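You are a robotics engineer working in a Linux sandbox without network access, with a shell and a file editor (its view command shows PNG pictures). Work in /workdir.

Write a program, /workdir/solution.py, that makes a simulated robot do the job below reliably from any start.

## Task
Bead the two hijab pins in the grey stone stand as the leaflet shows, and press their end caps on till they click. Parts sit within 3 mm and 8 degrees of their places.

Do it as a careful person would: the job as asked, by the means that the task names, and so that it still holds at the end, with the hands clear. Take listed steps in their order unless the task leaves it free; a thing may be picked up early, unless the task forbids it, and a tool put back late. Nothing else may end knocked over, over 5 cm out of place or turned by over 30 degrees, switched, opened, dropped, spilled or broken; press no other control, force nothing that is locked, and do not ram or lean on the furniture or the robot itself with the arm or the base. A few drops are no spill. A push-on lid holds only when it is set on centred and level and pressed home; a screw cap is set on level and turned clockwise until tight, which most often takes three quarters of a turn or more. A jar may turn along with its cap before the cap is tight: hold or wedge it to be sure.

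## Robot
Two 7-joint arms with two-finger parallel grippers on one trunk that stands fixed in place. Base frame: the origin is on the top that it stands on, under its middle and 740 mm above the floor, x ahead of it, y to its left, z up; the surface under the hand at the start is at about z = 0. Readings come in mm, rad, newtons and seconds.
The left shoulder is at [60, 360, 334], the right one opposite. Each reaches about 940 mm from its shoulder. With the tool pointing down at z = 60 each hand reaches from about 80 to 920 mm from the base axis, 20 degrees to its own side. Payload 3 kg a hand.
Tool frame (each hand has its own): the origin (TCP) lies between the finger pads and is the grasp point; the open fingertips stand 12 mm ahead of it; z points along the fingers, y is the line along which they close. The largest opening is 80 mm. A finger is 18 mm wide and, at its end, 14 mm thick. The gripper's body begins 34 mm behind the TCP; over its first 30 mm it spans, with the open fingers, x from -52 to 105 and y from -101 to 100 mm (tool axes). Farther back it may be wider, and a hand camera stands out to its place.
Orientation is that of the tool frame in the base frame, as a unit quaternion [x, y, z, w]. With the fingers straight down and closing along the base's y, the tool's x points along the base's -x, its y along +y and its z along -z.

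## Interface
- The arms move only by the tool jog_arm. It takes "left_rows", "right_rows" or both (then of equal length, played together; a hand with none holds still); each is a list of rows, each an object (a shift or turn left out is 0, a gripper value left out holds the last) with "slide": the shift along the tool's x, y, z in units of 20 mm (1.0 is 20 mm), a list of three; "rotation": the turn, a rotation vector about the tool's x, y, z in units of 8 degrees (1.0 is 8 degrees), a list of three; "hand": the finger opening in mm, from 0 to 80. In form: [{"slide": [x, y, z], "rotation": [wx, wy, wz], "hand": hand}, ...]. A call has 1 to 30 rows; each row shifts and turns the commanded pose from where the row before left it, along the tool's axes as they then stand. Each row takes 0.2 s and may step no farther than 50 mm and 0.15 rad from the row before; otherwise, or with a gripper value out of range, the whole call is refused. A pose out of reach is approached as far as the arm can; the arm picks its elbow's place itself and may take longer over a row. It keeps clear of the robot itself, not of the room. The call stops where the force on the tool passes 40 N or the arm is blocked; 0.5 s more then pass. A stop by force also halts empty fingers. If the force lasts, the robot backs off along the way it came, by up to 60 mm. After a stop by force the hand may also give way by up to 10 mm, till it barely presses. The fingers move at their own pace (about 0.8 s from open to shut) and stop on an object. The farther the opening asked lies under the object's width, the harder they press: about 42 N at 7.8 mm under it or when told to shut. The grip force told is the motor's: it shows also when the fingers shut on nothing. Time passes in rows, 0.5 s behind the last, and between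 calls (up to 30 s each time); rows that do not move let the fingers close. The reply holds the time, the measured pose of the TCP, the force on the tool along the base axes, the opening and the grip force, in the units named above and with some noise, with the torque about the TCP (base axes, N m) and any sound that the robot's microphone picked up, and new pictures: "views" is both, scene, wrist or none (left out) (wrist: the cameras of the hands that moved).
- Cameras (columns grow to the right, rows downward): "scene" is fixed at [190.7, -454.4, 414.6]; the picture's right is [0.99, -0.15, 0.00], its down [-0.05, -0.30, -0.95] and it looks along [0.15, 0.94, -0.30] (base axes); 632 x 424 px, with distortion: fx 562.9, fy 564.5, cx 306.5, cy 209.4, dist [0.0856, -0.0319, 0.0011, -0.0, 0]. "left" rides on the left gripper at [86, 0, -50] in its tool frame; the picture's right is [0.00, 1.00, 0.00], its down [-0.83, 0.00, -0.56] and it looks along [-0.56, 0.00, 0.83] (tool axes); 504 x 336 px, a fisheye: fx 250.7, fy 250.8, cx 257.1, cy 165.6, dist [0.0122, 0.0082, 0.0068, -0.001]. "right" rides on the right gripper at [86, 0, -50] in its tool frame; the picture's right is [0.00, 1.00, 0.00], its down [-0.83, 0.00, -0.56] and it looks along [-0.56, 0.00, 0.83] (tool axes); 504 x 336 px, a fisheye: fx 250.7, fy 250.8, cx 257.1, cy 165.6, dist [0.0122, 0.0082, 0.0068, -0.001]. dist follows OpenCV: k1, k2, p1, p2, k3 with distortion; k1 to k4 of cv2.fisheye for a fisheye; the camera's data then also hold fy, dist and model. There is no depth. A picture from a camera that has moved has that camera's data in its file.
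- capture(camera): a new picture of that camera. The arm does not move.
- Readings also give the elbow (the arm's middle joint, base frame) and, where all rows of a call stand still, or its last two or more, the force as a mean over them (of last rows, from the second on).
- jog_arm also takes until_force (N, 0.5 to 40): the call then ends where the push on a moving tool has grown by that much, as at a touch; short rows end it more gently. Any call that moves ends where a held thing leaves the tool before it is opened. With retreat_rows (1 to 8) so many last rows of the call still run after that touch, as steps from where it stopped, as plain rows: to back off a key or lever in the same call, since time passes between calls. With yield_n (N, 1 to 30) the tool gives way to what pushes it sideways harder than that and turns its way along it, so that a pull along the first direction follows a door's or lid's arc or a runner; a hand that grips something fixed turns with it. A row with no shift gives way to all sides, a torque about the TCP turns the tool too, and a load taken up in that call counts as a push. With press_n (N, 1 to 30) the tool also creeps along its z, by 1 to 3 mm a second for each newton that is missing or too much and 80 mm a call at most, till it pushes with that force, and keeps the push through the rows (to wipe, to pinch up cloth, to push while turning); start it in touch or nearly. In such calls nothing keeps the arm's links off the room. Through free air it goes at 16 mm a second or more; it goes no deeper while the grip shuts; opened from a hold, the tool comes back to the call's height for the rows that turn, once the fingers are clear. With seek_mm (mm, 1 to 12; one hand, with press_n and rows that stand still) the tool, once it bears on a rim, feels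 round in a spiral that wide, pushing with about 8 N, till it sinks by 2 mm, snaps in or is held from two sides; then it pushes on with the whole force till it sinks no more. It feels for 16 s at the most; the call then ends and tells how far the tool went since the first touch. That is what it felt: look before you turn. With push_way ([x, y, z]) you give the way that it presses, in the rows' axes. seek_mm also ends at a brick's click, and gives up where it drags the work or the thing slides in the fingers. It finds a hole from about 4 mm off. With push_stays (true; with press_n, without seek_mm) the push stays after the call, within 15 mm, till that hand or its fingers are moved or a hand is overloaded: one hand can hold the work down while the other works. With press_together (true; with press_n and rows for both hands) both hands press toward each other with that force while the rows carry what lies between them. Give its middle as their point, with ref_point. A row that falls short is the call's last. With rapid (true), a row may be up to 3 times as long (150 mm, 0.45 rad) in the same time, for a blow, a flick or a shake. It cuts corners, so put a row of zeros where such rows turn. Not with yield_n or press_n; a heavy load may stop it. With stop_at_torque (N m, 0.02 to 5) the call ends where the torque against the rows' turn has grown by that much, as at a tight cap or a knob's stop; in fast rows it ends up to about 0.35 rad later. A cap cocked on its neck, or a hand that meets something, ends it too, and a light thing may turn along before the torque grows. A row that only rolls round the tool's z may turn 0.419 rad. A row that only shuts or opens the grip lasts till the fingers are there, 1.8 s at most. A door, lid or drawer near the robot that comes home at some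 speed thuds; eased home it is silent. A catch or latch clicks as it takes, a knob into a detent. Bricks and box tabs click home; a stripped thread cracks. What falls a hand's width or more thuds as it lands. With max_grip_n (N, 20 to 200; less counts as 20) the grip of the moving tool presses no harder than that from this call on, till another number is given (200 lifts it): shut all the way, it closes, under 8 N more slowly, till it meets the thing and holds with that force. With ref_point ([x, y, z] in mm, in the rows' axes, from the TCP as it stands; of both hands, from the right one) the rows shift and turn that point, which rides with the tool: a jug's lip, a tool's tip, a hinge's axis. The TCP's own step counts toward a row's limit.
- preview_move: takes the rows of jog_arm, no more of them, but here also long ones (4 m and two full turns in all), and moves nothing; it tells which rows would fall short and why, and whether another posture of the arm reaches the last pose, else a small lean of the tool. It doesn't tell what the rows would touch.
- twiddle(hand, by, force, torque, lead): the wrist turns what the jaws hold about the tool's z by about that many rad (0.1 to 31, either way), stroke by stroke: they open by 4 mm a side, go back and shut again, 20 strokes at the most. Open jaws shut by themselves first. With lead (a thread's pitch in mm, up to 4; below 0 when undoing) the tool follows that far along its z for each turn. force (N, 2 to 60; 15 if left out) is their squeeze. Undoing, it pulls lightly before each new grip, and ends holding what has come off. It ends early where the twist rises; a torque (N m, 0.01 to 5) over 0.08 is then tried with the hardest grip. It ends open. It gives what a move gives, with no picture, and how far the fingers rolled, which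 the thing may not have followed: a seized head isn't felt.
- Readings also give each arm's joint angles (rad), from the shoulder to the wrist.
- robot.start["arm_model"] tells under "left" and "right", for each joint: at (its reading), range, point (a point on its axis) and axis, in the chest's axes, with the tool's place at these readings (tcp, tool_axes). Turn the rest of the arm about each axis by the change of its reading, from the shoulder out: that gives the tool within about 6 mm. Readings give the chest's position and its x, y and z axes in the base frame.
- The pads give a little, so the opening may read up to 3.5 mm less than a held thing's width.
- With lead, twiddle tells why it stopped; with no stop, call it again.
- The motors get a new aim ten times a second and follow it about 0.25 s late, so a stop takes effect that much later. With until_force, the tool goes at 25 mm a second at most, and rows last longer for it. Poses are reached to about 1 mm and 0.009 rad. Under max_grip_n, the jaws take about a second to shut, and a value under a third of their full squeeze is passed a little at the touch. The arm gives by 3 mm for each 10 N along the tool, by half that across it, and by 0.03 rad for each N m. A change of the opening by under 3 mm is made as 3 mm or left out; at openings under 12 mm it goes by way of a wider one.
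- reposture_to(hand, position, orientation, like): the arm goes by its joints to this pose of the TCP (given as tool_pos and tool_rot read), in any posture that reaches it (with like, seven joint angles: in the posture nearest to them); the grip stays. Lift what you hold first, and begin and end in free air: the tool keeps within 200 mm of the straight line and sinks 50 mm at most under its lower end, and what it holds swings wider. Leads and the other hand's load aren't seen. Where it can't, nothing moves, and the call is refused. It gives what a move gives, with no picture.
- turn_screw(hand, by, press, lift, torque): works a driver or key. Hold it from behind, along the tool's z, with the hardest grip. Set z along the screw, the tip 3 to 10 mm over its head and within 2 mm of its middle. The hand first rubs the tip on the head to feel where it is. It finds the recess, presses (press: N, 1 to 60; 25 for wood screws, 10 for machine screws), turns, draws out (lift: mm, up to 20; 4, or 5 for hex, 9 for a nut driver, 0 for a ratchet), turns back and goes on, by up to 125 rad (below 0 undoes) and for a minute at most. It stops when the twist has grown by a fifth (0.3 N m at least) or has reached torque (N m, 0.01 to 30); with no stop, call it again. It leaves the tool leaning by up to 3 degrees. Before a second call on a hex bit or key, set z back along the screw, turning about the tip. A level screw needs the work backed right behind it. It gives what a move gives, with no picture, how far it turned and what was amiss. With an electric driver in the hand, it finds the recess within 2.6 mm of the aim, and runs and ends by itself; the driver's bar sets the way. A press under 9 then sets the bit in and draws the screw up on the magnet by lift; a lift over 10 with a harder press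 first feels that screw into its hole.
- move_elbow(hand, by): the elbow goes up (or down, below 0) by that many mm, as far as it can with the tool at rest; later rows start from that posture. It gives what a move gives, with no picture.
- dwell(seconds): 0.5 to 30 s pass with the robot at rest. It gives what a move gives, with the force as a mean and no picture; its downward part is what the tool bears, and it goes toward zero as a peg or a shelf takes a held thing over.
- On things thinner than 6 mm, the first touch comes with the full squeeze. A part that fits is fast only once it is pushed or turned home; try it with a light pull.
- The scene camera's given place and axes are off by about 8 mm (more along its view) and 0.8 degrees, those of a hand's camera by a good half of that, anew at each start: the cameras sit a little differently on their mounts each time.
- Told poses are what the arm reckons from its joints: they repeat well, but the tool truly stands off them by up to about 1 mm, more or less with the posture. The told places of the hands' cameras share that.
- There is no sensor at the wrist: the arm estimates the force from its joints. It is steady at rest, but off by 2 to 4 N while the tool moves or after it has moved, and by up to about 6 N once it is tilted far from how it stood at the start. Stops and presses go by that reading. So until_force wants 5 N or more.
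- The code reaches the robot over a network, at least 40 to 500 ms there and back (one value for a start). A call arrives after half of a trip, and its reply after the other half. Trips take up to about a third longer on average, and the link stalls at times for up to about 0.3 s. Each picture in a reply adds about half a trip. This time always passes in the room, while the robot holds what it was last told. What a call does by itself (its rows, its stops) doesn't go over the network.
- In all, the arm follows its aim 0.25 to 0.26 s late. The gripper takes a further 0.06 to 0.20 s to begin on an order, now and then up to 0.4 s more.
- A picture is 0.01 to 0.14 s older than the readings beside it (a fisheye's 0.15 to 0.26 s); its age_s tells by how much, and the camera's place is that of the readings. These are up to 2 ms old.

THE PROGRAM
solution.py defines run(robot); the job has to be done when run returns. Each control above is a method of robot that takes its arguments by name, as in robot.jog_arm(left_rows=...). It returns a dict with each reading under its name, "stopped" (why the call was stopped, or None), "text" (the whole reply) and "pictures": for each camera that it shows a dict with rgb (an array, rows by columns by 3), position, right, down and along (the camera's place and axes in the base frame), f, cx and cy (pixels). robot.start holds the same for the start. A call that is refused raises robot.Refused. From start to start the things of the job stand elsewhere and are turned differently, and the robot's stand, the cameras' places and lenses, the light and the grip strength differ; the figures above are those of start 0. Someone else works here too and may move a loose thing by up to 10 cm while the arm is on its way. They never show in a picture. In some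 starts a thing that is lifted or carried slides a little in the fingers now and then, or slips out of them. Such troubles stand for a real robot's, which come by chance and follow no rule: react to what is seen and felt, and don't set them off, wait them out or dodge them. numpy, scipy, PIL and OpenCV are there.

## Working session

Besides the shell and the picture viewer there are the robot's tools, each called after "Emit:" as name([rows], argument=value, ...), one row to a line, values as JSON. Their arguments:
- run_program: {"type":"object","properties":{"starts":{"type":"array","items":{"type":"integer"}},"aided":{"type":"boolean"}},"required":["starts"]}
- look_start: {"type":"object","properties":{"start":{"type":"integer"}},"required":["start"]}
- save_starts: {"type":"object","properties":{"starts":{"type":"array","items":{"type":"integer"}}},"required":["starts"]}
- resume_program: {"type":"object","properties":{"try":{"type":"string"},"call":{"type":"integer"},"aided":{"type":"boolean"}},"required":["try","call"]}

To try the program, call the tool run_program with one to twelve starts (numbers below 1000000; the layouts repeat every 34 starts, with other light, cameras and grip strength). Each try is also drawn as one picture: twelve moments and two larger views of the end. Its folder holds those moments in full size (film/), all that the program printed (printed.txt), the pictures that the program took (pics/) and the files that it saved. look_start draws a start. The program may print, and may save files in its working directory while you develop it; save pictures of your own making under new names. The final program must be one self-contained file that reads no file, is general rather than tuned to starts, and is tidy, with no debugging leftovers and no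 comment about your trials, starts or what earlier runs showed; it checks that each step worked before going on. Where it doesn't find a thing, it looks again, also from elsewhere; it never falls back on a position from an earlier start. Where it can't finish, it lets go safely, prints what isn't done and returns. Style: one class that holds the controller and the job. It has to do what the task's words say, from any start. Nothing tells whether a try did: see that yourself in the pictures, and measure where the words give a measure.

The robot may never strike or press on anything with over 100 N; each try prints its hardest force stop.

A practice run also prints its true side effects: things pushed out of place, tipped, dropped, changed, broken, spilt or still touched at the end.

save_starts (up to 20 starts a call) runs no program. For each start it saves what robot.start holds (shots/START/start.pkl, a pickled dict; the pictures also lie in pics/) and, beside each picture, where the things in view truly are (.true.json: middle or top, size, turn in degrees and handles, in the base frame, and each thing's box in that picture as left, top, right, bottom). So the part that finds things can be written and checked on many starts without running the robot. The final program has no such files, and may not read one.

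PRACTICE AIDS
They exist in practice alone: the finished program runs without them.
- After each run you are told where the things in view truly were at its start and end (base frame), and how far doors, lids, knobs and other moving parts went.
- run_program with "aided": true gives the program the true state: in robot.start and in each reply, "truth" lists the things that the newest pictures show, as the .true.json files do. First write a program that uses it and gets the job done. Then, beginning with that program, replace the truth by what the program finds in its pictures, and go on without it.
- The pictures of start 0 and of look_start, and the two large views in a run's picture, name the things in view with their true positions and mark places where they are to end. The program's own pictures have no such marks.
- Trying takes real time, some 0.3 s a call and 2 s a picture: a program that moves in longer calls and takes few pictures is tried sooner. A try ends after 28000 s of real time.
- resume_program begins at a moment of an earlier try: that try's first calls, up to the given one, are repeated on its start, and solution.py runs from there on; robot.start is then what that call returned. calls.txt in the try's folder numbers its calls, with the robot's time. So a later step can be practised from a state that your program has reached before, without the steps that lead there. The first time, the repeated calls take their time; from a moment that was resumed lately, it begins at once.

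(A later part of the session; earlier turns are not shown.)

Emit:
run_program(starts=[273,274,275,276,277,278,279,280,281,282,283], aided=false)

```text
start 273: the program ran to its end; ended at 540 s after 447 calls; force stops 0; side effects: none; picture: runs/053_start273/film.png
truly, at the start (base frame, mm): pin stand middle [269.0, 246.0, 26.0], turned -44.0 degrees; hijab pin middle [260.0, 94.0, 55.0], turned -106.0 degrees; bead middle [476.0, 132.0, 10.0], turned 148.0 degrees; bead middle [410.0, 35.0, 5.0], turned -61.0 degrees; bead middle [517.0, 171.0, 5.0], turned -91.0 degrees; bead middle [351.0, 354.0, 5.0], turned -161.0 degrees; hijab pin middle [307.0, 81.0, 50.0], turned -106.0 degrees; bead middle [387.0, 206.0, 10.0], turned 41.0 degrees; bead middle [475.0, 386.0, 5.0], turned -154.0 degrees; bead middle [467.0, 30.0, 5.0], turned -5.0 degrees; end cap middle [341.0, 436.0, 7.0], turned -93.0 degrees; end cap middle [400.0, 451.0, 7.0], turned 136.0 degrees; rolled hijab middle [387.0, -50.0, 46.0], turned -115.0 degrees; long divider middle [494.0, -195.0, 35.0], turned -90.0 degrees; leaflet middle [639.0, 299.0, 133.0], turned -90.0 degrees; rolled hijab middle [387.0, -130.0, 46.0], turned 44.0 degrees
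truly, at the end (base frame, mm): pin stand middle [269.0, 246.0, 26.0], turned -44.0 degrees; bead middle [250.0, 266.0, 66.0], turned -11.0 degrees; bead middle [249.0, 265.0, 76.0], turned -52.0 degrees; bead middle [250.0, 266.0, 86.0], turned 160.0 degrees; bead middle [250.0, 266.0, 96.0], turned 22.0 degrees; bead middle [290.0, 226.0, 66.0], turned 32.0 degrees; bead middle [290.0, 226.0, 76.0], turned -5.0 degrees; bead middle [290.0, 226.0, 86.0], turned -34.0 degrees; end cap middle [249.0, 266.0, 109.0], turned 19.0 degrees; end cap middle [290.0, 226.0, 99.0], turned 166.0 degrees; rolled hijab middle [307.0, -130.0, 46.0], turned -23.0 degrees; rolled hijab middle [387.0, -130.0, 46.0], turned 44.0 degrees; rolled hijab middle [227.0, -130.0, 46.0], turned -90.0 degrees; rolled hijab middle [307.0, -50.0, 46.0], turned 178.0 degrees; rolled hijab middle [387.0, -50.0, 46.0], turned -115.0 degrees; rolled hijab middle [227.0, -50.0, 46.0], turned 111.0 degrees
Both pins are beaded and capped.

start 274: the program ran to its end; ended at 740 s after 496 calls; force stops 0; side effects: none; picture: runs/053_start274/film.png
truly, at the start (base frame, mm): pin stand middle [238.0, 266.0, 26.0], turned -78.0 degrees; hijab pin middle [254.0, 131.0, 55.0], turned -65.0 degrees; bead middle [418.0, 401.0, 5.0], turned -48.0 degrees; bead middle [509.0, 310.0, 10.0], turned -152.0 degrees; bead middle [527.0, 382.0, 10.0], turned 157.0 degrees; bead middle [512.0, 484.0, 5.0], turned -56.0 degrees; hijab pin middle [298.0, 151.0, 50.0], turned -65.0 degrees; bead middle [312.0, 382.0, 5.0], turned 172.0 degrees; bead middle [388.0, 513.0, 5.0], turned -61.0 degrees; bead middle [392.0, 276.0, 5.0], turned -172.0 degrees; end cap middle [343.0, 341.0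, 7.0], turned -74.0 degrees; end cap middle [330.0, 468.0, 7.0], turned -103.0 degrees; leaflet middle [677.0, 251.0, 133.0], turned -85.0 degrees; rolled hijab middle [437.0, 0.0, 46.0], turned -115.0 degrees; bead board middle [487.0, 290.0, 3.0], turned -90.0 degrees; rolled hijab middle [437.0, -80.0, 46.0], turned 44.0 degrees
truly, at the end (base frame, mm): pin stand middle [238.0, 266.0, 26.0], turned -78.0 degrees; hijab pin middle [232.0, 293.0, 57.0], turned 129.0 degrees; bead middle [232.0, 294.0, 66.0], turned 49.0 degrees; bead middle [232.0, 293.0, 96.0], turned 52.0 degrees; bead middle [232.0, 293.0, 86.0], turned 27.0 degrees; bead middle [232.0, 294.0, 76.0], turned 108.0 degrees; hijab pin middle [243.0, 239.0, 52.0], turned -156.0 degrees; bead middle [244.0, 239.0, 66.0], turned -162.0 degrees; bead middle [243.0, 238.0, 76.0], turned -43.0 degrees; bead middle [242.0, 239.0, 86.0], turned 172.0 degrees; end cap middle [232.0, 293.0, 109.0], turned -24.0 degrees; end cap middle [243.0, 239.0, 99.0], turned -134.0 degrees; rolled hijab middle [357.0, -80.0, 46.0], turned -23.0 degrees; rolled hijab middle [277.0, -80.0, 46.0], turned -90.0 degrees; rolled hijab middle [437.0, -80.0, 46.0], turned 44.0 degrees; bamboo organiser middle [336.0, -270.0, 32.0], turned -90.0 degrees
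Setback: the white bead slipped from the fingers.
Both pins are beaded and capped.

start 275: the program ran to its end; ended at 725 s after 454 calls; force stops 0; side effects: none; picture: runs/053_start275/film.png
truly, at the start (base frame, mm): pin stand middle [244.0, 347.0, 26.0], turned -27.0 degrees; hijab pin middle [249.0, 190.0, 55.0], turned -98.0 degrees; bead middle [278.0, 74.0, 5.0], turned 124.0 degrees; bead middle [448.0, 67.0, 5.0], turned 119.0 degrees; bead middle [462.0, 371.0, 10.0], turned 134.0 degrees; bead middle [510.0, 132.0, 5.0], turned -60.0 degrees; hijab pin middle [296.0, 184.0, 50.0], turned -98.0 degrees; bead middle [396.0, 204.0, 10.0], turned -85.0 degrees; bead middle [475.0, 267.0, 10.0], turned 112.0 degrees; bead middle [421.0, 434.0, 5.0], turned -173.0 degrees; end cap middle [279.0, 470.0, 7.0], turned 108.0 degrees; end cap middle [336.0, 463.0, 7.0], turned -66.0 degrees; rolled hijab middle [387.0, -50.0, 46.0], turned -115.0 degrees; leaflet middle [643.0, 276.0, 133.0], turned -89.0 degrees; rolled hijab middle [387.0, -130.0, 46.0], turned 44.0 degrees; rolled hijab middle [307.0, -50.0, 46.0], turned 178.0 degrees
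truly, at the end (base frame, mm): pin stand middle [244.0, 347.0, 26.0], turned -27.0 degrees; hijab pin middle [219.0, 359.0, 57.0], turned 31.0 degrees; bead middle [219.0, 360.0, 66.0], turned -15.0 degrees; bead middle [219.0, 359.0, 96.0], turned 70.0 degrees; bead middle [219.0, 359.0, 86.0], turned -137.0 degrees; bead middle [219.0, 359.0, 76.0], turned 142.0 degrees; hijab pin middle [269.0, 334.0, 52.0], turned -154.0 degrees; bead middle [269.0, 334.0, 66.0], turned -87.0 degrees; bead middle [269.0, 334.0, 76.0], turned -27.0 degrees; bead middle [270.0, 335.0, 86.0], turned -134.0 degrees; end cap middle [219.0, 359.0, 109.0], turned -163.0 degrees; end cap middle [269.0, 334.0, 99.0], turned 14.0 degrees; rolled hijab middle [307.0, -130.0, 46.0], turned -23.0 degrees; rolled hijab middle [387.0, -130.0, 46.0], turned 44.0 degrees; rolled hijab middle [227.0, -130.0, 46.0], turned -90.0 degrees; rolled hijab middle [307.0, -50.0, 46.0], turned 178.0 degrees
Both pins are beaded and capped.

start 276: the program ran to its end; ended at 583 s after 485 calls; force stops 0; side effects: none; picture: runs/053_start276/film.png
truly, at the start (base frame, mm): pin stand middle [232.0, 305.0, 26.0], turned -162.0 degrees; hijab pin middle [318.0, 205.0, 55.0], turned -84.0 degrees; bead middle [402.0, 307.0, 5.0], turned 43.0 degrees; bead middle [324.0, 520.0, 5.0], turned -133.0 degrees; bead middle [546.0, 145.0, 5.0], turned -153.0 degrees; bead middle [462.0, 145.0, 5.0], turned 23.0 degrees; hijab pin middle [366.0, 210.0, 50.0], turned -84.0 degrees; bead middle [509.0, 206.0, 10.0], turned -99.0 degrees; bead middle [366.0, 477.0, 5.0], turned -35.0 degrees; bead middle [558.0, 463.0, 5.0], turned 130.0 degrees; end cap middle [178.0, 407.0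, 7.0], turned -100.0 degrees; end cap middle [338.0, 359.0, 7.0], turned -135.0 degrees; rolled hijab middle [437.0, 0.0, 46.0], turned -115.0 degrees; rolled hijab middle [437.0, -80.0, 46.0], turned 44.0 degrees; rolled hijab middle [357.0, 0.0, 46.0], turned 178.0 degrees; long divider middle [509.0, -145.0, 35.0], turned -90.0 degrees
truly, at the end (base frame, mm): pin stand middle [232.0, 305.0, 26.0], turned -162.0 degrees; hijab pin middle [258.0, 313.0, 57.0], turned 133.0 degrees; bead middle [259.0, 312.0, 66.0], turned 18.0 degrees; bead middle [258.0, 313.0, 96.0], turned -92.0 degrees; bead middle [259.0, 313.0, 86.0], turned -33.0 degrees; bead middle [258.0, 313.0, 76.0], turned 50.0 degrees; hijab pin middle [205.0, 296.0, 52.0], turned 103.0 degrees; bead middle [205.0, 296.0, 66.0], turned 33.0 degrees; bead middle [205.0, 296.0, 76.0], turned -93.0 degrees; bead middle [205.0, 296.0, 86.0], turned -93.0 degrees; end cap middle [258.0, 313.0, 109.0], turned -154.0 degrees; end cap middle [205.0, 296.0, 99.0], turned 134.0 degrees; rolled hijab middle [357.0, -80.0, 46.0], turned -23.0 degrees; rolled hijab middle [277.0, -80.0, 46.0], turned -90.0 degrees; rolled hijab middle [437.0, -80.0, 46.0], turned 44.0 degrees; bamboo organiser middle [336.0, -270.0, 32.0], turned -90.0 degrees
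Setback: the black bead slipped from the fingers.
Both pins are beaded and capped.

start 277: the program ran to its end; ended at 691 s after 473 calls; force stops 0; side effects: none; picture: runs/053_start277/film.png
truly, at the start (base frame, mm): pin stand middle [262.0, 346.0, 26.0], turned 167.0 degrees; hijab pin middle [318.0, 160.0, 55.0], turned -80.0 degrees; bead middle [540.0, 454.0, 5.0], turned -34.0 degrees; bead middle [381.0, 318.0, 5.0], turned 6.0 degrees; bead middle [343.0, 98.0, 5.0], turned -22.0 degrees; bead middle [481.0, 277.0, 10.0], turned 178.0 degrees; hijab pin middle [365.0, 168.0, 50.0], turned -80.0 degrees; bead middle [241.0, 145.0, 5.0], turned 113.0 degrees; bead middle [262.0, 242.0, 5.0], turned -102.0 degrees; bead middle [522.0, 136.0, 5.0], turned 92.0 degrees; end cap middle [205.0, 484.0, 7.0], turned -17.0 degrees; end cap middle [389.0, 239.0, 7.0], turned 65.0 degrees; leaflet middle [687.0, 282.0, 133.0], turned -88.0 degrees; rolled hijab middle [437.0, 0.0, 46.0], turned -115.0 degrees; rolled hijab middle [437.0, -80.0, 46.0], turned 44.0 degrees; long divider middle [544.0, -145.0, 35.0], turned -90.0 degrees
truly, at the end (base frame, mm): pin stand middle [262.0, 346.0, 26.0], turned 167.0 degrees; hijab pin middle [290.0, 340.0, 57.0], turned -24.0 degrees; bead middle [290.0, 340.0, 66.0], turned 167.0 degrees; bead middle [290.0, 339.0, 76.0], turned 19.0 degrees; bead middle [290.0, 340.0, 86.0], turned 88.0 degrees; bead middle [290.0, 340.0, 96.0], turned -138.0 degrees; hijab pin middle [235.0, 352.0, 52.0], turned -52.0 degrees; bead middle [235.0, 352.0, 66.0], turned -87.0 degrees; bead middle [235.0, 352.0, 76.0], turned -177.0 degrees; bead middle [235.0, 352.0, 86.0], turned 112.0 degrees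; end cap middle [290.0, 340.0, 109.0], turned -36.0 degrees; end cap middle [235.0, 352.0, 99.0], turned -11.0 degrees; rolled hijab middle [357.0, -80.0, 46.0], turned -23.0 degrees; rolled hijab middle [277.0, -80.0, 46.0], turned -90.0 degrees; rolled hijab middle [437.0, -80.0, 46.0], turned 44.0 degrees; bamboo organiser middle [336.0, -270.0, 32.0], turned -90.0 degrees
Both pins are beaded and capped.

start 278: the program ran to its end; ended at 655 s after 421 calls; force stops 0; side effects: none; picture: runs/053_start278/film.png
truly, at the start (base frame, mm): pin stand middle [225.0, 424.0, 26.0], turned 128.0 degrees; hijab pin middle [265.0, 274.0, 55.0], turned -113.0 degrees; bead middle [465.0, 366.0, 10.0], turned 97.0 degrees; bead middle [502.0, 295.0, 10.0], turned 59.0 degrees; bead middle [450.0, 567.0, 5.0], turned 106.0 degrees; bead middle [322.0, 343.0, 5.0], turned 96.0 degrees; hijab pin middle [309.0, 256.0, 50.0], turned -113.0 degrees; bead middle [411.0, 192.0, 5.0], turned 24.0 degrees; bead middle [503.0, 429.0, 10.0], turned -138.0 degrees; bead middle [224.0, 569.0, 5.0], turned -100.0 degrees; end cap middle [315.0, 441.0, 7.0], turned 113.0 degrees; end cap middle [396.0, 476.0, 7.0], turned -63.0 degrees; rolled hijab middle [437.0, 20.0, 46.0], turned 44.0 degrees; rolled hijab middle [437.0, 100.0, 46.0], turned -115.0 degrees; long divider middle [509.0, -45.0, 35.0], turned -90.0 degrees; long divider middle [544.0, -45.0, 35.0], turned -90.0 degrees
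truly, at the end (base frame, mm): pin stand middle [225.0, 424.0, 26.0], turned 128.0 degrees; hijab pin middle [242.0, 402.0, 57.0], turned 7.0 degrees; bead middle [242.0, 402.0, 66.0], turned 85.0 degrees; bead middle [242.0, 402.0, 96.0], turned 98.0 degrees; bead middle [242.0, 401.0, 86.0], turned 137.0 degrees; bead middle [242.0, 402.0, 76.0], turned 75.0 degrees; hijab pin middle [208.0, 446.0, 52.0], turned -36.0 degrees; bead middle [209.0, 446.0, 66.0], turned 40.0 degrees; bead middle [208.0, 447.0, 76.0], turned -180.0 degrees; bead middle [209.0, 447.0, 86.0], turned -61.0 degrees; end cap middle [242.0, 402.0, 109.0], turned 134.0 degrees; end cap middle [208.0, 446.0, 99.0], turned -31.0 degrees; bamboo organiser middle [336.0, -170.0, 32.0], turned -90.0 degrees; rolled hijab middle [357.0, 20.0, 46.0], turned -23.0 degrees; rolled hijab middle [277.0, 20.0, 46.0], turned -90.0 degrees; rolled hijab middle [437.0, 20.0, 46.0], turned 44.0 degrees
Both pins are beaded and capped.

start 279: the program ran to its end; ended at 739 s after 459 calls; force stops 0; side effects: none; picture: runs/053_start279/film.png
truly, at the start (base frame, mm): pin stand middle [435.0, 461.0, 26.0], turned -177.0 degrees; hijab pin middle [263.0, 205.0, 55.0], turned -78.0 degrees; bead middle [542.0, 262.0, 10.0], turned -45.0 degrees; bead middle [448.0, 193.0, 10.0], turned 105.0 degrees; bead middle [305.0, 346.0, 5.0], turned 52.0 degrees; bead middle [389.0, 366.0, 5.0], turned 140.0 degrees; hijab pin middle [310.0, 215.0, 50.0], turned -78.0 degrees; bead middle [499.0, 110.0, 5.0], turned 59.0 degrees; bead middle [155.0, 259.0, 5.0], turned -31.0 degrees; bead middle [505.0, 270.0, 10.0], turned 88.0 degrees; end cap middle [156.0, 431.0, 7.0], turned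 -58.0 degrees; end cap middle [380.0, 299.0, 7.0], turned 20.0 degrees; rolled hijab middle [437.0, 0.0, 46.0], turned -115.0 degrees; rolled hijab middle [437.0, -80.0, 46.0], turned 44.0 degrees; rolled hijab middle [357.0, 0.0, 46.0], turned 178.0 degrees; long divider middle [544.0, -145.0, 35.0], turned -90.0 degrees
truly, at the end (base frame, mm): pin stand middle [435.0, 461.0, 26.0], turned -177.0 degrees; hijab pin middle [462.0, 463.0, 57.0], turned 34.0 degrees; bead middle [462.0, 463.0, 66.0], turned 168.0 degrees; bead middle [462.0, 463.0, 76.0], turned 133.0 degrees; bead middle [463.0, 463.0, 86.0], turned 32.0 degrees; bead middle [463.0, 463.0, 96.0], turned -147.0 degrees; hijab pin middle [407.0, 460.0, 52.0], turned 96.0 degrees; bead middle [407.0, 460.0, 66.0], turned 162.0 degrees; bead middle [407.0, 460.0, 76.0], turned -89.0 degrees; bead middle [407.0, 460.0, 86.0], turned -111.0 degrees; end cap middle [462.0, 463.0, 109.0], turned 155.0 degrees; end cap middle [407.0, 460.0, 99.0], turned 58.0 degrees; rolled hijab middle [357.0, -80.0, 46.0], turned -23.0 degrees; rolled hijab middle [277.0, -80.0, 46.0], turned -90.0 degrees; rolled hijab middle [437.0, -80.0, 46.0], turned 44.0 degrees; bamboo organiser middle [336.0, -270.0, 32.0], turned -90.0 degrees
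Setback: the left arm did not get through.
Both pins are beaded and capped.

start 280: the program ran to its end; ended at 595 s after 483 calls; force stops 0; side effects: none; picture: runs/053_start280/film.png
truly, at the start (base frame, mm): pin stand middle [215.0, 334.0, 26.0], turned -76.0 degrees; hijab pin middle [204.0, 215.0, 55.0], turned -108.0 degrees; bead middle [275.0, 420.0, 5.0], turned -96.0 degrees; bead middle [212.0, 105.0, 5.0], turned 100.0 degrees; bead middle [525.0, 247.0, 10.0], turned -108.0 degrees; bead middle [542.0, 122.0, 5.0], turned 136.0 degrees; hijab pin middle [249.0, 200.0, 50.0], turned -108.0 degrees; bead middle [314.0, 340.0, 5.0], turned -139.0 degrees; bead middle [538.0, 181.0, 10.0], turned -81.0 degrees; bead middle [397.0, 423.0, 5.0], turned -81.0 degrees; end cap middle [214.0, 458.0, 7.0], turned 105.0 degrees; end cap middle [442.0, 389.0, 7.0], turned 178.0 degrees; rolled hijab middle [437.0, 0.0, 46.0], turned -115.0 degrees; rolled hijab middle [437.0, -80.0, 46.0], turned 44.0 degrees; long divider middle [544.0, -145.0, 35.0], turned -90.0 degrees; long divider middle [509.0, -145.0, 35.0], turned -90.0 degrees
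truly, at the end (base frame, mm): pin stand middle [215.0, 334.0, 26.0], turned -76.0 degrees; bead middle [208.0, 361.0, 66.0], turned -85.0 degrees; bead middle [208.0, 361.0, 96.0], turned -133.0 degrees; bead middle [208.0, 361.0, 86.0], turned 71.0 degrees; bead middle [209.0, 361.0, 76.0], turned -63.0 degrees; bead middle [222.0, 306.0, 66.0], turned -125.0 degrees; bead middle [222.0, 306.0, 76.0], turned 118.0 degrees; bead middle [222.0, 306.0, 86.0], turned 39.0 degrees; end cap middle [208.0, 361.0, 109.0], turned 82.0 degrees; end cap middle [222.0, 306.0, 99.0], turned 178.0 degrees; rolled hijab middle [357.0, -80.0, 46.0], turned -23.0 degrees; rolled hijab middle [277.0, -80.0, 46.0], turned -90.0 degrees; rolled hijab middle [437.0, -80.0, 46.0], turned 44.0 degrees; bamboo organiser middle [336.0, -270.0, 32.0], turned -90.0 degrees; rolled hijab middle [357.0, 0.0, 46.0], turned 178.0 degrees; rolled hijab middle [277.0, 0.0, 46.0], turned 111.0 degrees
Both pins are beaded and capped.

start 281: the program ran to its end; ended at 638 s after 462 calls; force stops 0; side effects: none; picture: runs/053_start281/film.png
truly, at the start (base frame, mm): pin stand middle [70.0, 147.0, 26.0], turned -117.0 degrees; hijab pin middle [246.0, 90.0, 55.0], turned -84.0 degrees; bead middle [465.0, 397.0, 5.0], turned 31.0 degrees; bead middle [199.0, 277.0, 5.0], turned -31.0 degrees; bead middle [332.0, 290.0, 5.0], turned -154.0 degrees; bead middle [518.0, 233.0, 5.0], turned -159.0 degrees; hijab pin middle [293.0, 95.0, 50.0], turned -84.0 degrees; bead middle [263.0, 277.0, 5.0], turned 63.0 degrees; bead middle [415.0, 57.0, 5.0], turned 62.0 degrees; bead middle [264.0, 195.0, 5.0], turned 131.0 degrees; end cap middle [316.0, 408.0, 7.0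], turned 27.0 degrees; end cap middle [234.0, 326.0, 7.0], turned -55.0 degrees; rolled hijab middle [387.0, -50.0, 46.0], turned -115.0 degrees; rolled hijab middle [387.0, -130.0, 46.0], turned 44.0 degrees; rolled hijab middle [307.0, -50.0, 46.0], turned 178.0 degrees; long divider middle [494.0, -195.0, 35.0], turned -90.0 degrees
truly, at the end (base frame, mm): pin stand middle [70.0, 147.0, 26.0], turned -117.0 degrees; hijab pin middle [83.0, 173.0, 57.0], turned 77.0 degrees; bead middle [83.0, 173.0, 66.0], turned 151.0 degrees; bead middle [82.0, 173.0, 76.0], turned -21.0 degrees; bead middle [83.0, 173.0, 86.0], turned -164.0 degrees; bead middle [84.0, 173.0, 96.0], turned 1.0 degrees; hijab pin middle [57.0, 122.0, 52.0], turned -61.0 degrees; bead middle [57.0, 122.0, 66.0], turned 111.0 degrees; bead middle [57.0, 122.0, 76.0], turned 61.0 degrees; bead middle [57.0, 122.0, 86.0], turned 60.0 degrees; end cap middle [83.0, 173.0, 109.0], turned 56.0 degrees; end cap middle [57.0, 122.0, 99.0], turned -74.0 degrees; rolled hijab middle [307.0, -130.0, 46.0], turned -23.0 degrees; rolled hijab middle [387.0, -130.0, 46.0], turned 44.0 degrees; rolled hijab middle [227.0, -130.0, 46.0], turned -90.0 degrees; rolled hijab middle [307.0, -50.0, 46.0], turned 178.0 degrees
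Setback: the right arm did not get through.
Both pins are beaded and capped.

start 282: the program ran to its end; ended at 782 s after 517 calls; force stops 0; side effects: none; picture: runs/053_start282/film.png
truly, at the start (base frame, mm): pin stand middle [294.0, 292.0, 26.0], turned 164.0 degrees; hijab pin middle [292.0, 133.0, 55.0], turned -71.0 degrees; bead middle [380.0, 345.0, 5.0], turned 16.0 degrees; bead middle [473.0, 156.0, 5.0], turned 73.0 degrees; bead middle [508.0, 209.0, 10.0], turned -165.0 degrees; bead middle [426.0, 482.0, 5.0], turned 15.0 degrees; hijab pin middle [338.0, 149.0, 50.0], turned -71.0 degrees; bead middle [388.0, 226.0, 5.0], turned -127.0 degrees; bead middle [416.0, 433.0, 5.0], turned 13.0 degrees; bead middle [349.0, 459.0, 5.0], turned 27.0 degrees; end cap middle [209.0, 356.0, 7.0], turned 154.0 degrees; end cap middle [472.0, 459.0, 7.0], turned -176.0 degrees; rolled hijab middle [437.0, 0.0, 46.0], turned -115.0 degrees; rolled hijab middle [437.0, -80.0, 46.0], turned 44.0 degrees; long divider middle [544.0, -145.0, 35.0], turned -90.0 degrees; long divider middle [509.0, -145.0, 35.0], turned -90.0 degrees
truly, at the end (base frame, mm): pin stand middle [294.0, 292.0, 26.0], turned 164.0 degrees; hijab pin middle [321.0, 285.0, 57.0], turned -64.0 degrees; bead middle [322.0, 285.0, 66.0], turned -62.0 degrees; bead middle [322.0, 285.0, 96.0], turned 41.0 degrees; bead middle [321.0, 285.0, 86.0], turned 173.0 degrees; bead middle [321.0, 284.0, 76.0], turned 30.0 degrees; hijab pin middle [267.0, 300.0, 52.0], turned 67.0 degrees; bead middle [267.0, 299.0, 66.0], turned 113.0 degrees; bead middle [267.0, 299.0, 76.0], turned -33.0 degrees; bead middle [266.0, 300.0, 86.0], turned 90.0 degrees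; end cap middle [321.0, 285.0, 109.0], turned 51.0 degrees; end cap middle [267.0, 300.0, 99.0], turned -167.0 degrees; rolled hijab middle [357.0, -80.0, 46.0], turned -23.0 degrees; rolled hijab middle [277.0, -80.0, 46.0], turned -90.0 degrees; rolled hijab middle [437.0, -80.0, 46.0], turned 44.0 degrees; bamboo organiser middle [336.0, -270.0, 32.0], turned -90.0 degrees
Both pins are beaded and capped.

start 283: the program ran to its end; ended at 644 s after 512 calls; force stops 0; side effects: none; picture: runs/053_start283/film.png
truly, at the start (base frame, mm): pin stand middle [307.0, 362.0, 26.0], turned 180.0 degrees; hijab pin middle [213.0, 283.0, 55.0], turned -100.0 degrees; bead middle [354.0, 520.0, 5.0], turned 147.0 degrees; bead middle [437.0, 315.0, 10.0], turned 95.0 degrees; bead middle [371.0, 442.0, 5.0], turned 127.0 degrees; bead middle [513.0, 186.0, 5.0], turned 100.0 degrees; hijab pin middle [260.0, 275.0, 50.0], turned -100.0 degrees; bead middle [429.0, 554.0, 5.0], turned 50.0 degrees; bead middle [497.0, 299.0, 10.0], turned 61.0 degrees; bead middle [313.0, 458.0, 5.0], turned 133.0 degrees; end cap middle [374.0, 483.0, 7.0], turned 178.0 degrees; rolled hijab middle [437.0, 100.0, 46.0], turned -115.0 degrees; rolled hijab middle [437.0, 20.0, 46.0], turned 44.0 degrees; long divider middle [544.0, -45.0, 35.0], turned -90.0 degrees; long divider middle [509.0, -45.0, 35.0], turned -90.0 degrees; leaflet middle [664.0, 434.0, 133.0], turned -91.0 degrees
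truly, at the end (base frame, mm): pin stand middle [307.0, 362.0, 26.0], turned 180.0 degrees; hijab pin middle [335.0, 361.0, 57.0], turned -139.0 degrees; bead middle [336.0, 362.0, 66.0], turned -171.0 degrees; bead middle [335.0, 361.0, 76.0], turned 127.0 degrees; bead middle [335.0, 361.0, 86.0], turned 60.0 degrees; bead middle [335.0, 362.0, 96.0], turned 71.0 degrees; hijab pin middle [279.0, 362.0, 52.0], turned 84.0 degrees; bead middle [279.0, 362.0, 66.0], turned 55.0 degrees; bead middle [279.0, 363.0, 76.0], turned 107.0 degrees; bead middle [279.0, 362.0, 86.0], turned 96.0 degrees; end cap middle [335.0, 361.0, 109.0], turned 115.0 degrees; end cap middle [279.0, 362.0, 99.0], turned -171.0 degrees; bamboo organiser middle [336.0, -170.0, 32.0], turned -90.0 degrees; rolled hijab middle [357.0, 20.0, 46.0], turned -23.0 degrees; rolled hijab middle [277.0, 20.0, 46.0], turned -90.0 degrees; rolled hijab middle [437.0, 20.0, 46.0], turned 44.0 degrees
Both pins are beaded and capped.
```

```bash
cd /workdir; n=0; for d in runs/050_* runs/052_* runs/053_*; do cmp -s solution.py $d/solution.py && n=$((n+1)); done; echo "same file in $n tries"; cat runs/050_*/printed.txt runs/052_*/printed.txt runs/053_*/printed.txt | sort | uniq -c | sort -rn; echo "tries with a setback: $(grep -l Setback runs/050_*/printed.txt runs/052_*/printed.txt runs/053_*/printed.txt | wc -l)"; grep -n -i "open(\|truth\|pickle\|/workdir\|development" solution.py; grep -n "^\s*#" solution.py | grep -v -- "-----"
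```

```text
same file in 34 tries
     34 Both pins are beaded and capped.
      6 Setback: the left arm did not get through.
      3 Setback: no clear way for the right arm.
      2 Setback: the right arm did not get through.
      2 Setback: no clear way for the left arm.
      1 Setback: the white bead slipped from the fingers.
      1 Setback: the stand did not show where it was.
      1 Setback: the silver pin has to be taken another way.
      1 Setback: the silver cap slipped from the fingers.
      1 Setback: the silver cap has to be taken another way.
      1 Setback: the fingers met something over the black bead.
      1 Setback: the fingers did not close rightly on the blue bead.
      1 Setback: the blue bead has to be taken another way.
      1 Setback: the black bead slipped from the fingers.
tries with a setback: 12
16:# The leaflet's steps: both pins, the beads layer by layer, both caps.
24:# Sizes. A pin's place is the foot of its collar, between its blunt tip and its point.
25:# A profile lists (radius, height) about a part's middle.
28:# How far a pin can slide down between the fingers and still be held.
36:# What a fit gains or loses for each rad that it leans: a bore hardly shows from the side, a dome fits any way.
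39:# The finger openings at which a part is held; a cap that opens them wider than an upright one lies askew.
49:# Colours are brightness, red minus green and yellow minus blue; a hue is the last two over the first.
52:# How each part looks: log brightness against its surroundings, hue, unevenness.
56:# The way in which a pin's thin shaft differs from what is behind it.
59:# The arms. The left one mirrors the right one, and the wrists are never bent back past straight.
60:# Links and hand are spheres (x, y, z, radius).
87:# The robot will not bring an arm into these spheres round its mast and its two bases.
92:# Where the hands look over the table from: (x, y, z) and heading, the cameras facing down.
96:# The offsets, ahead and sideways, at which a hole is felt for.
102:# Limits on the grip, in N. Round things are carried gently, since a hard squeeze can flick them away.
```

View /workdir/runs/053_start283/film.png

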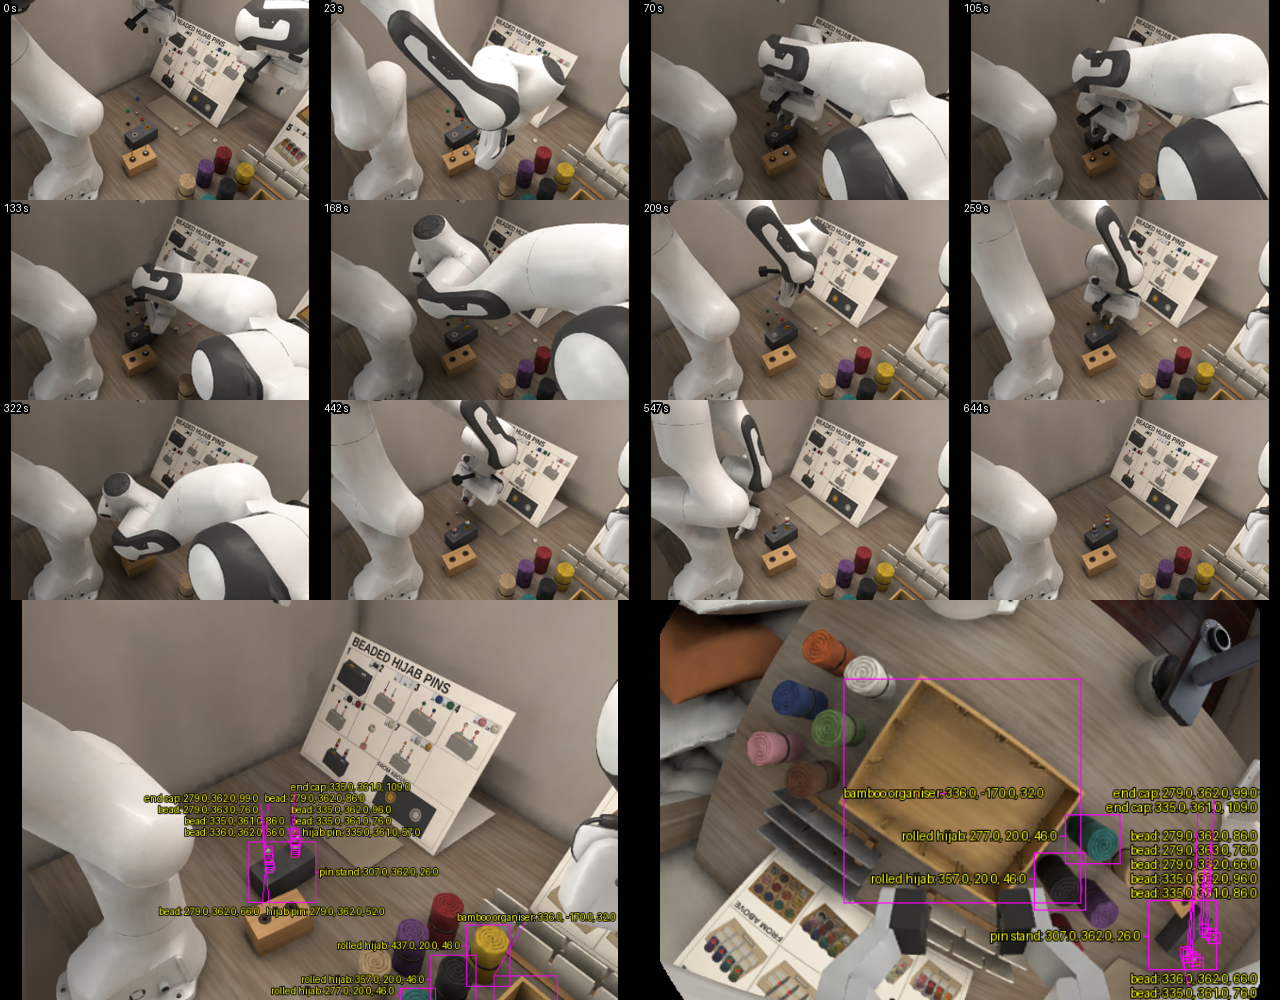

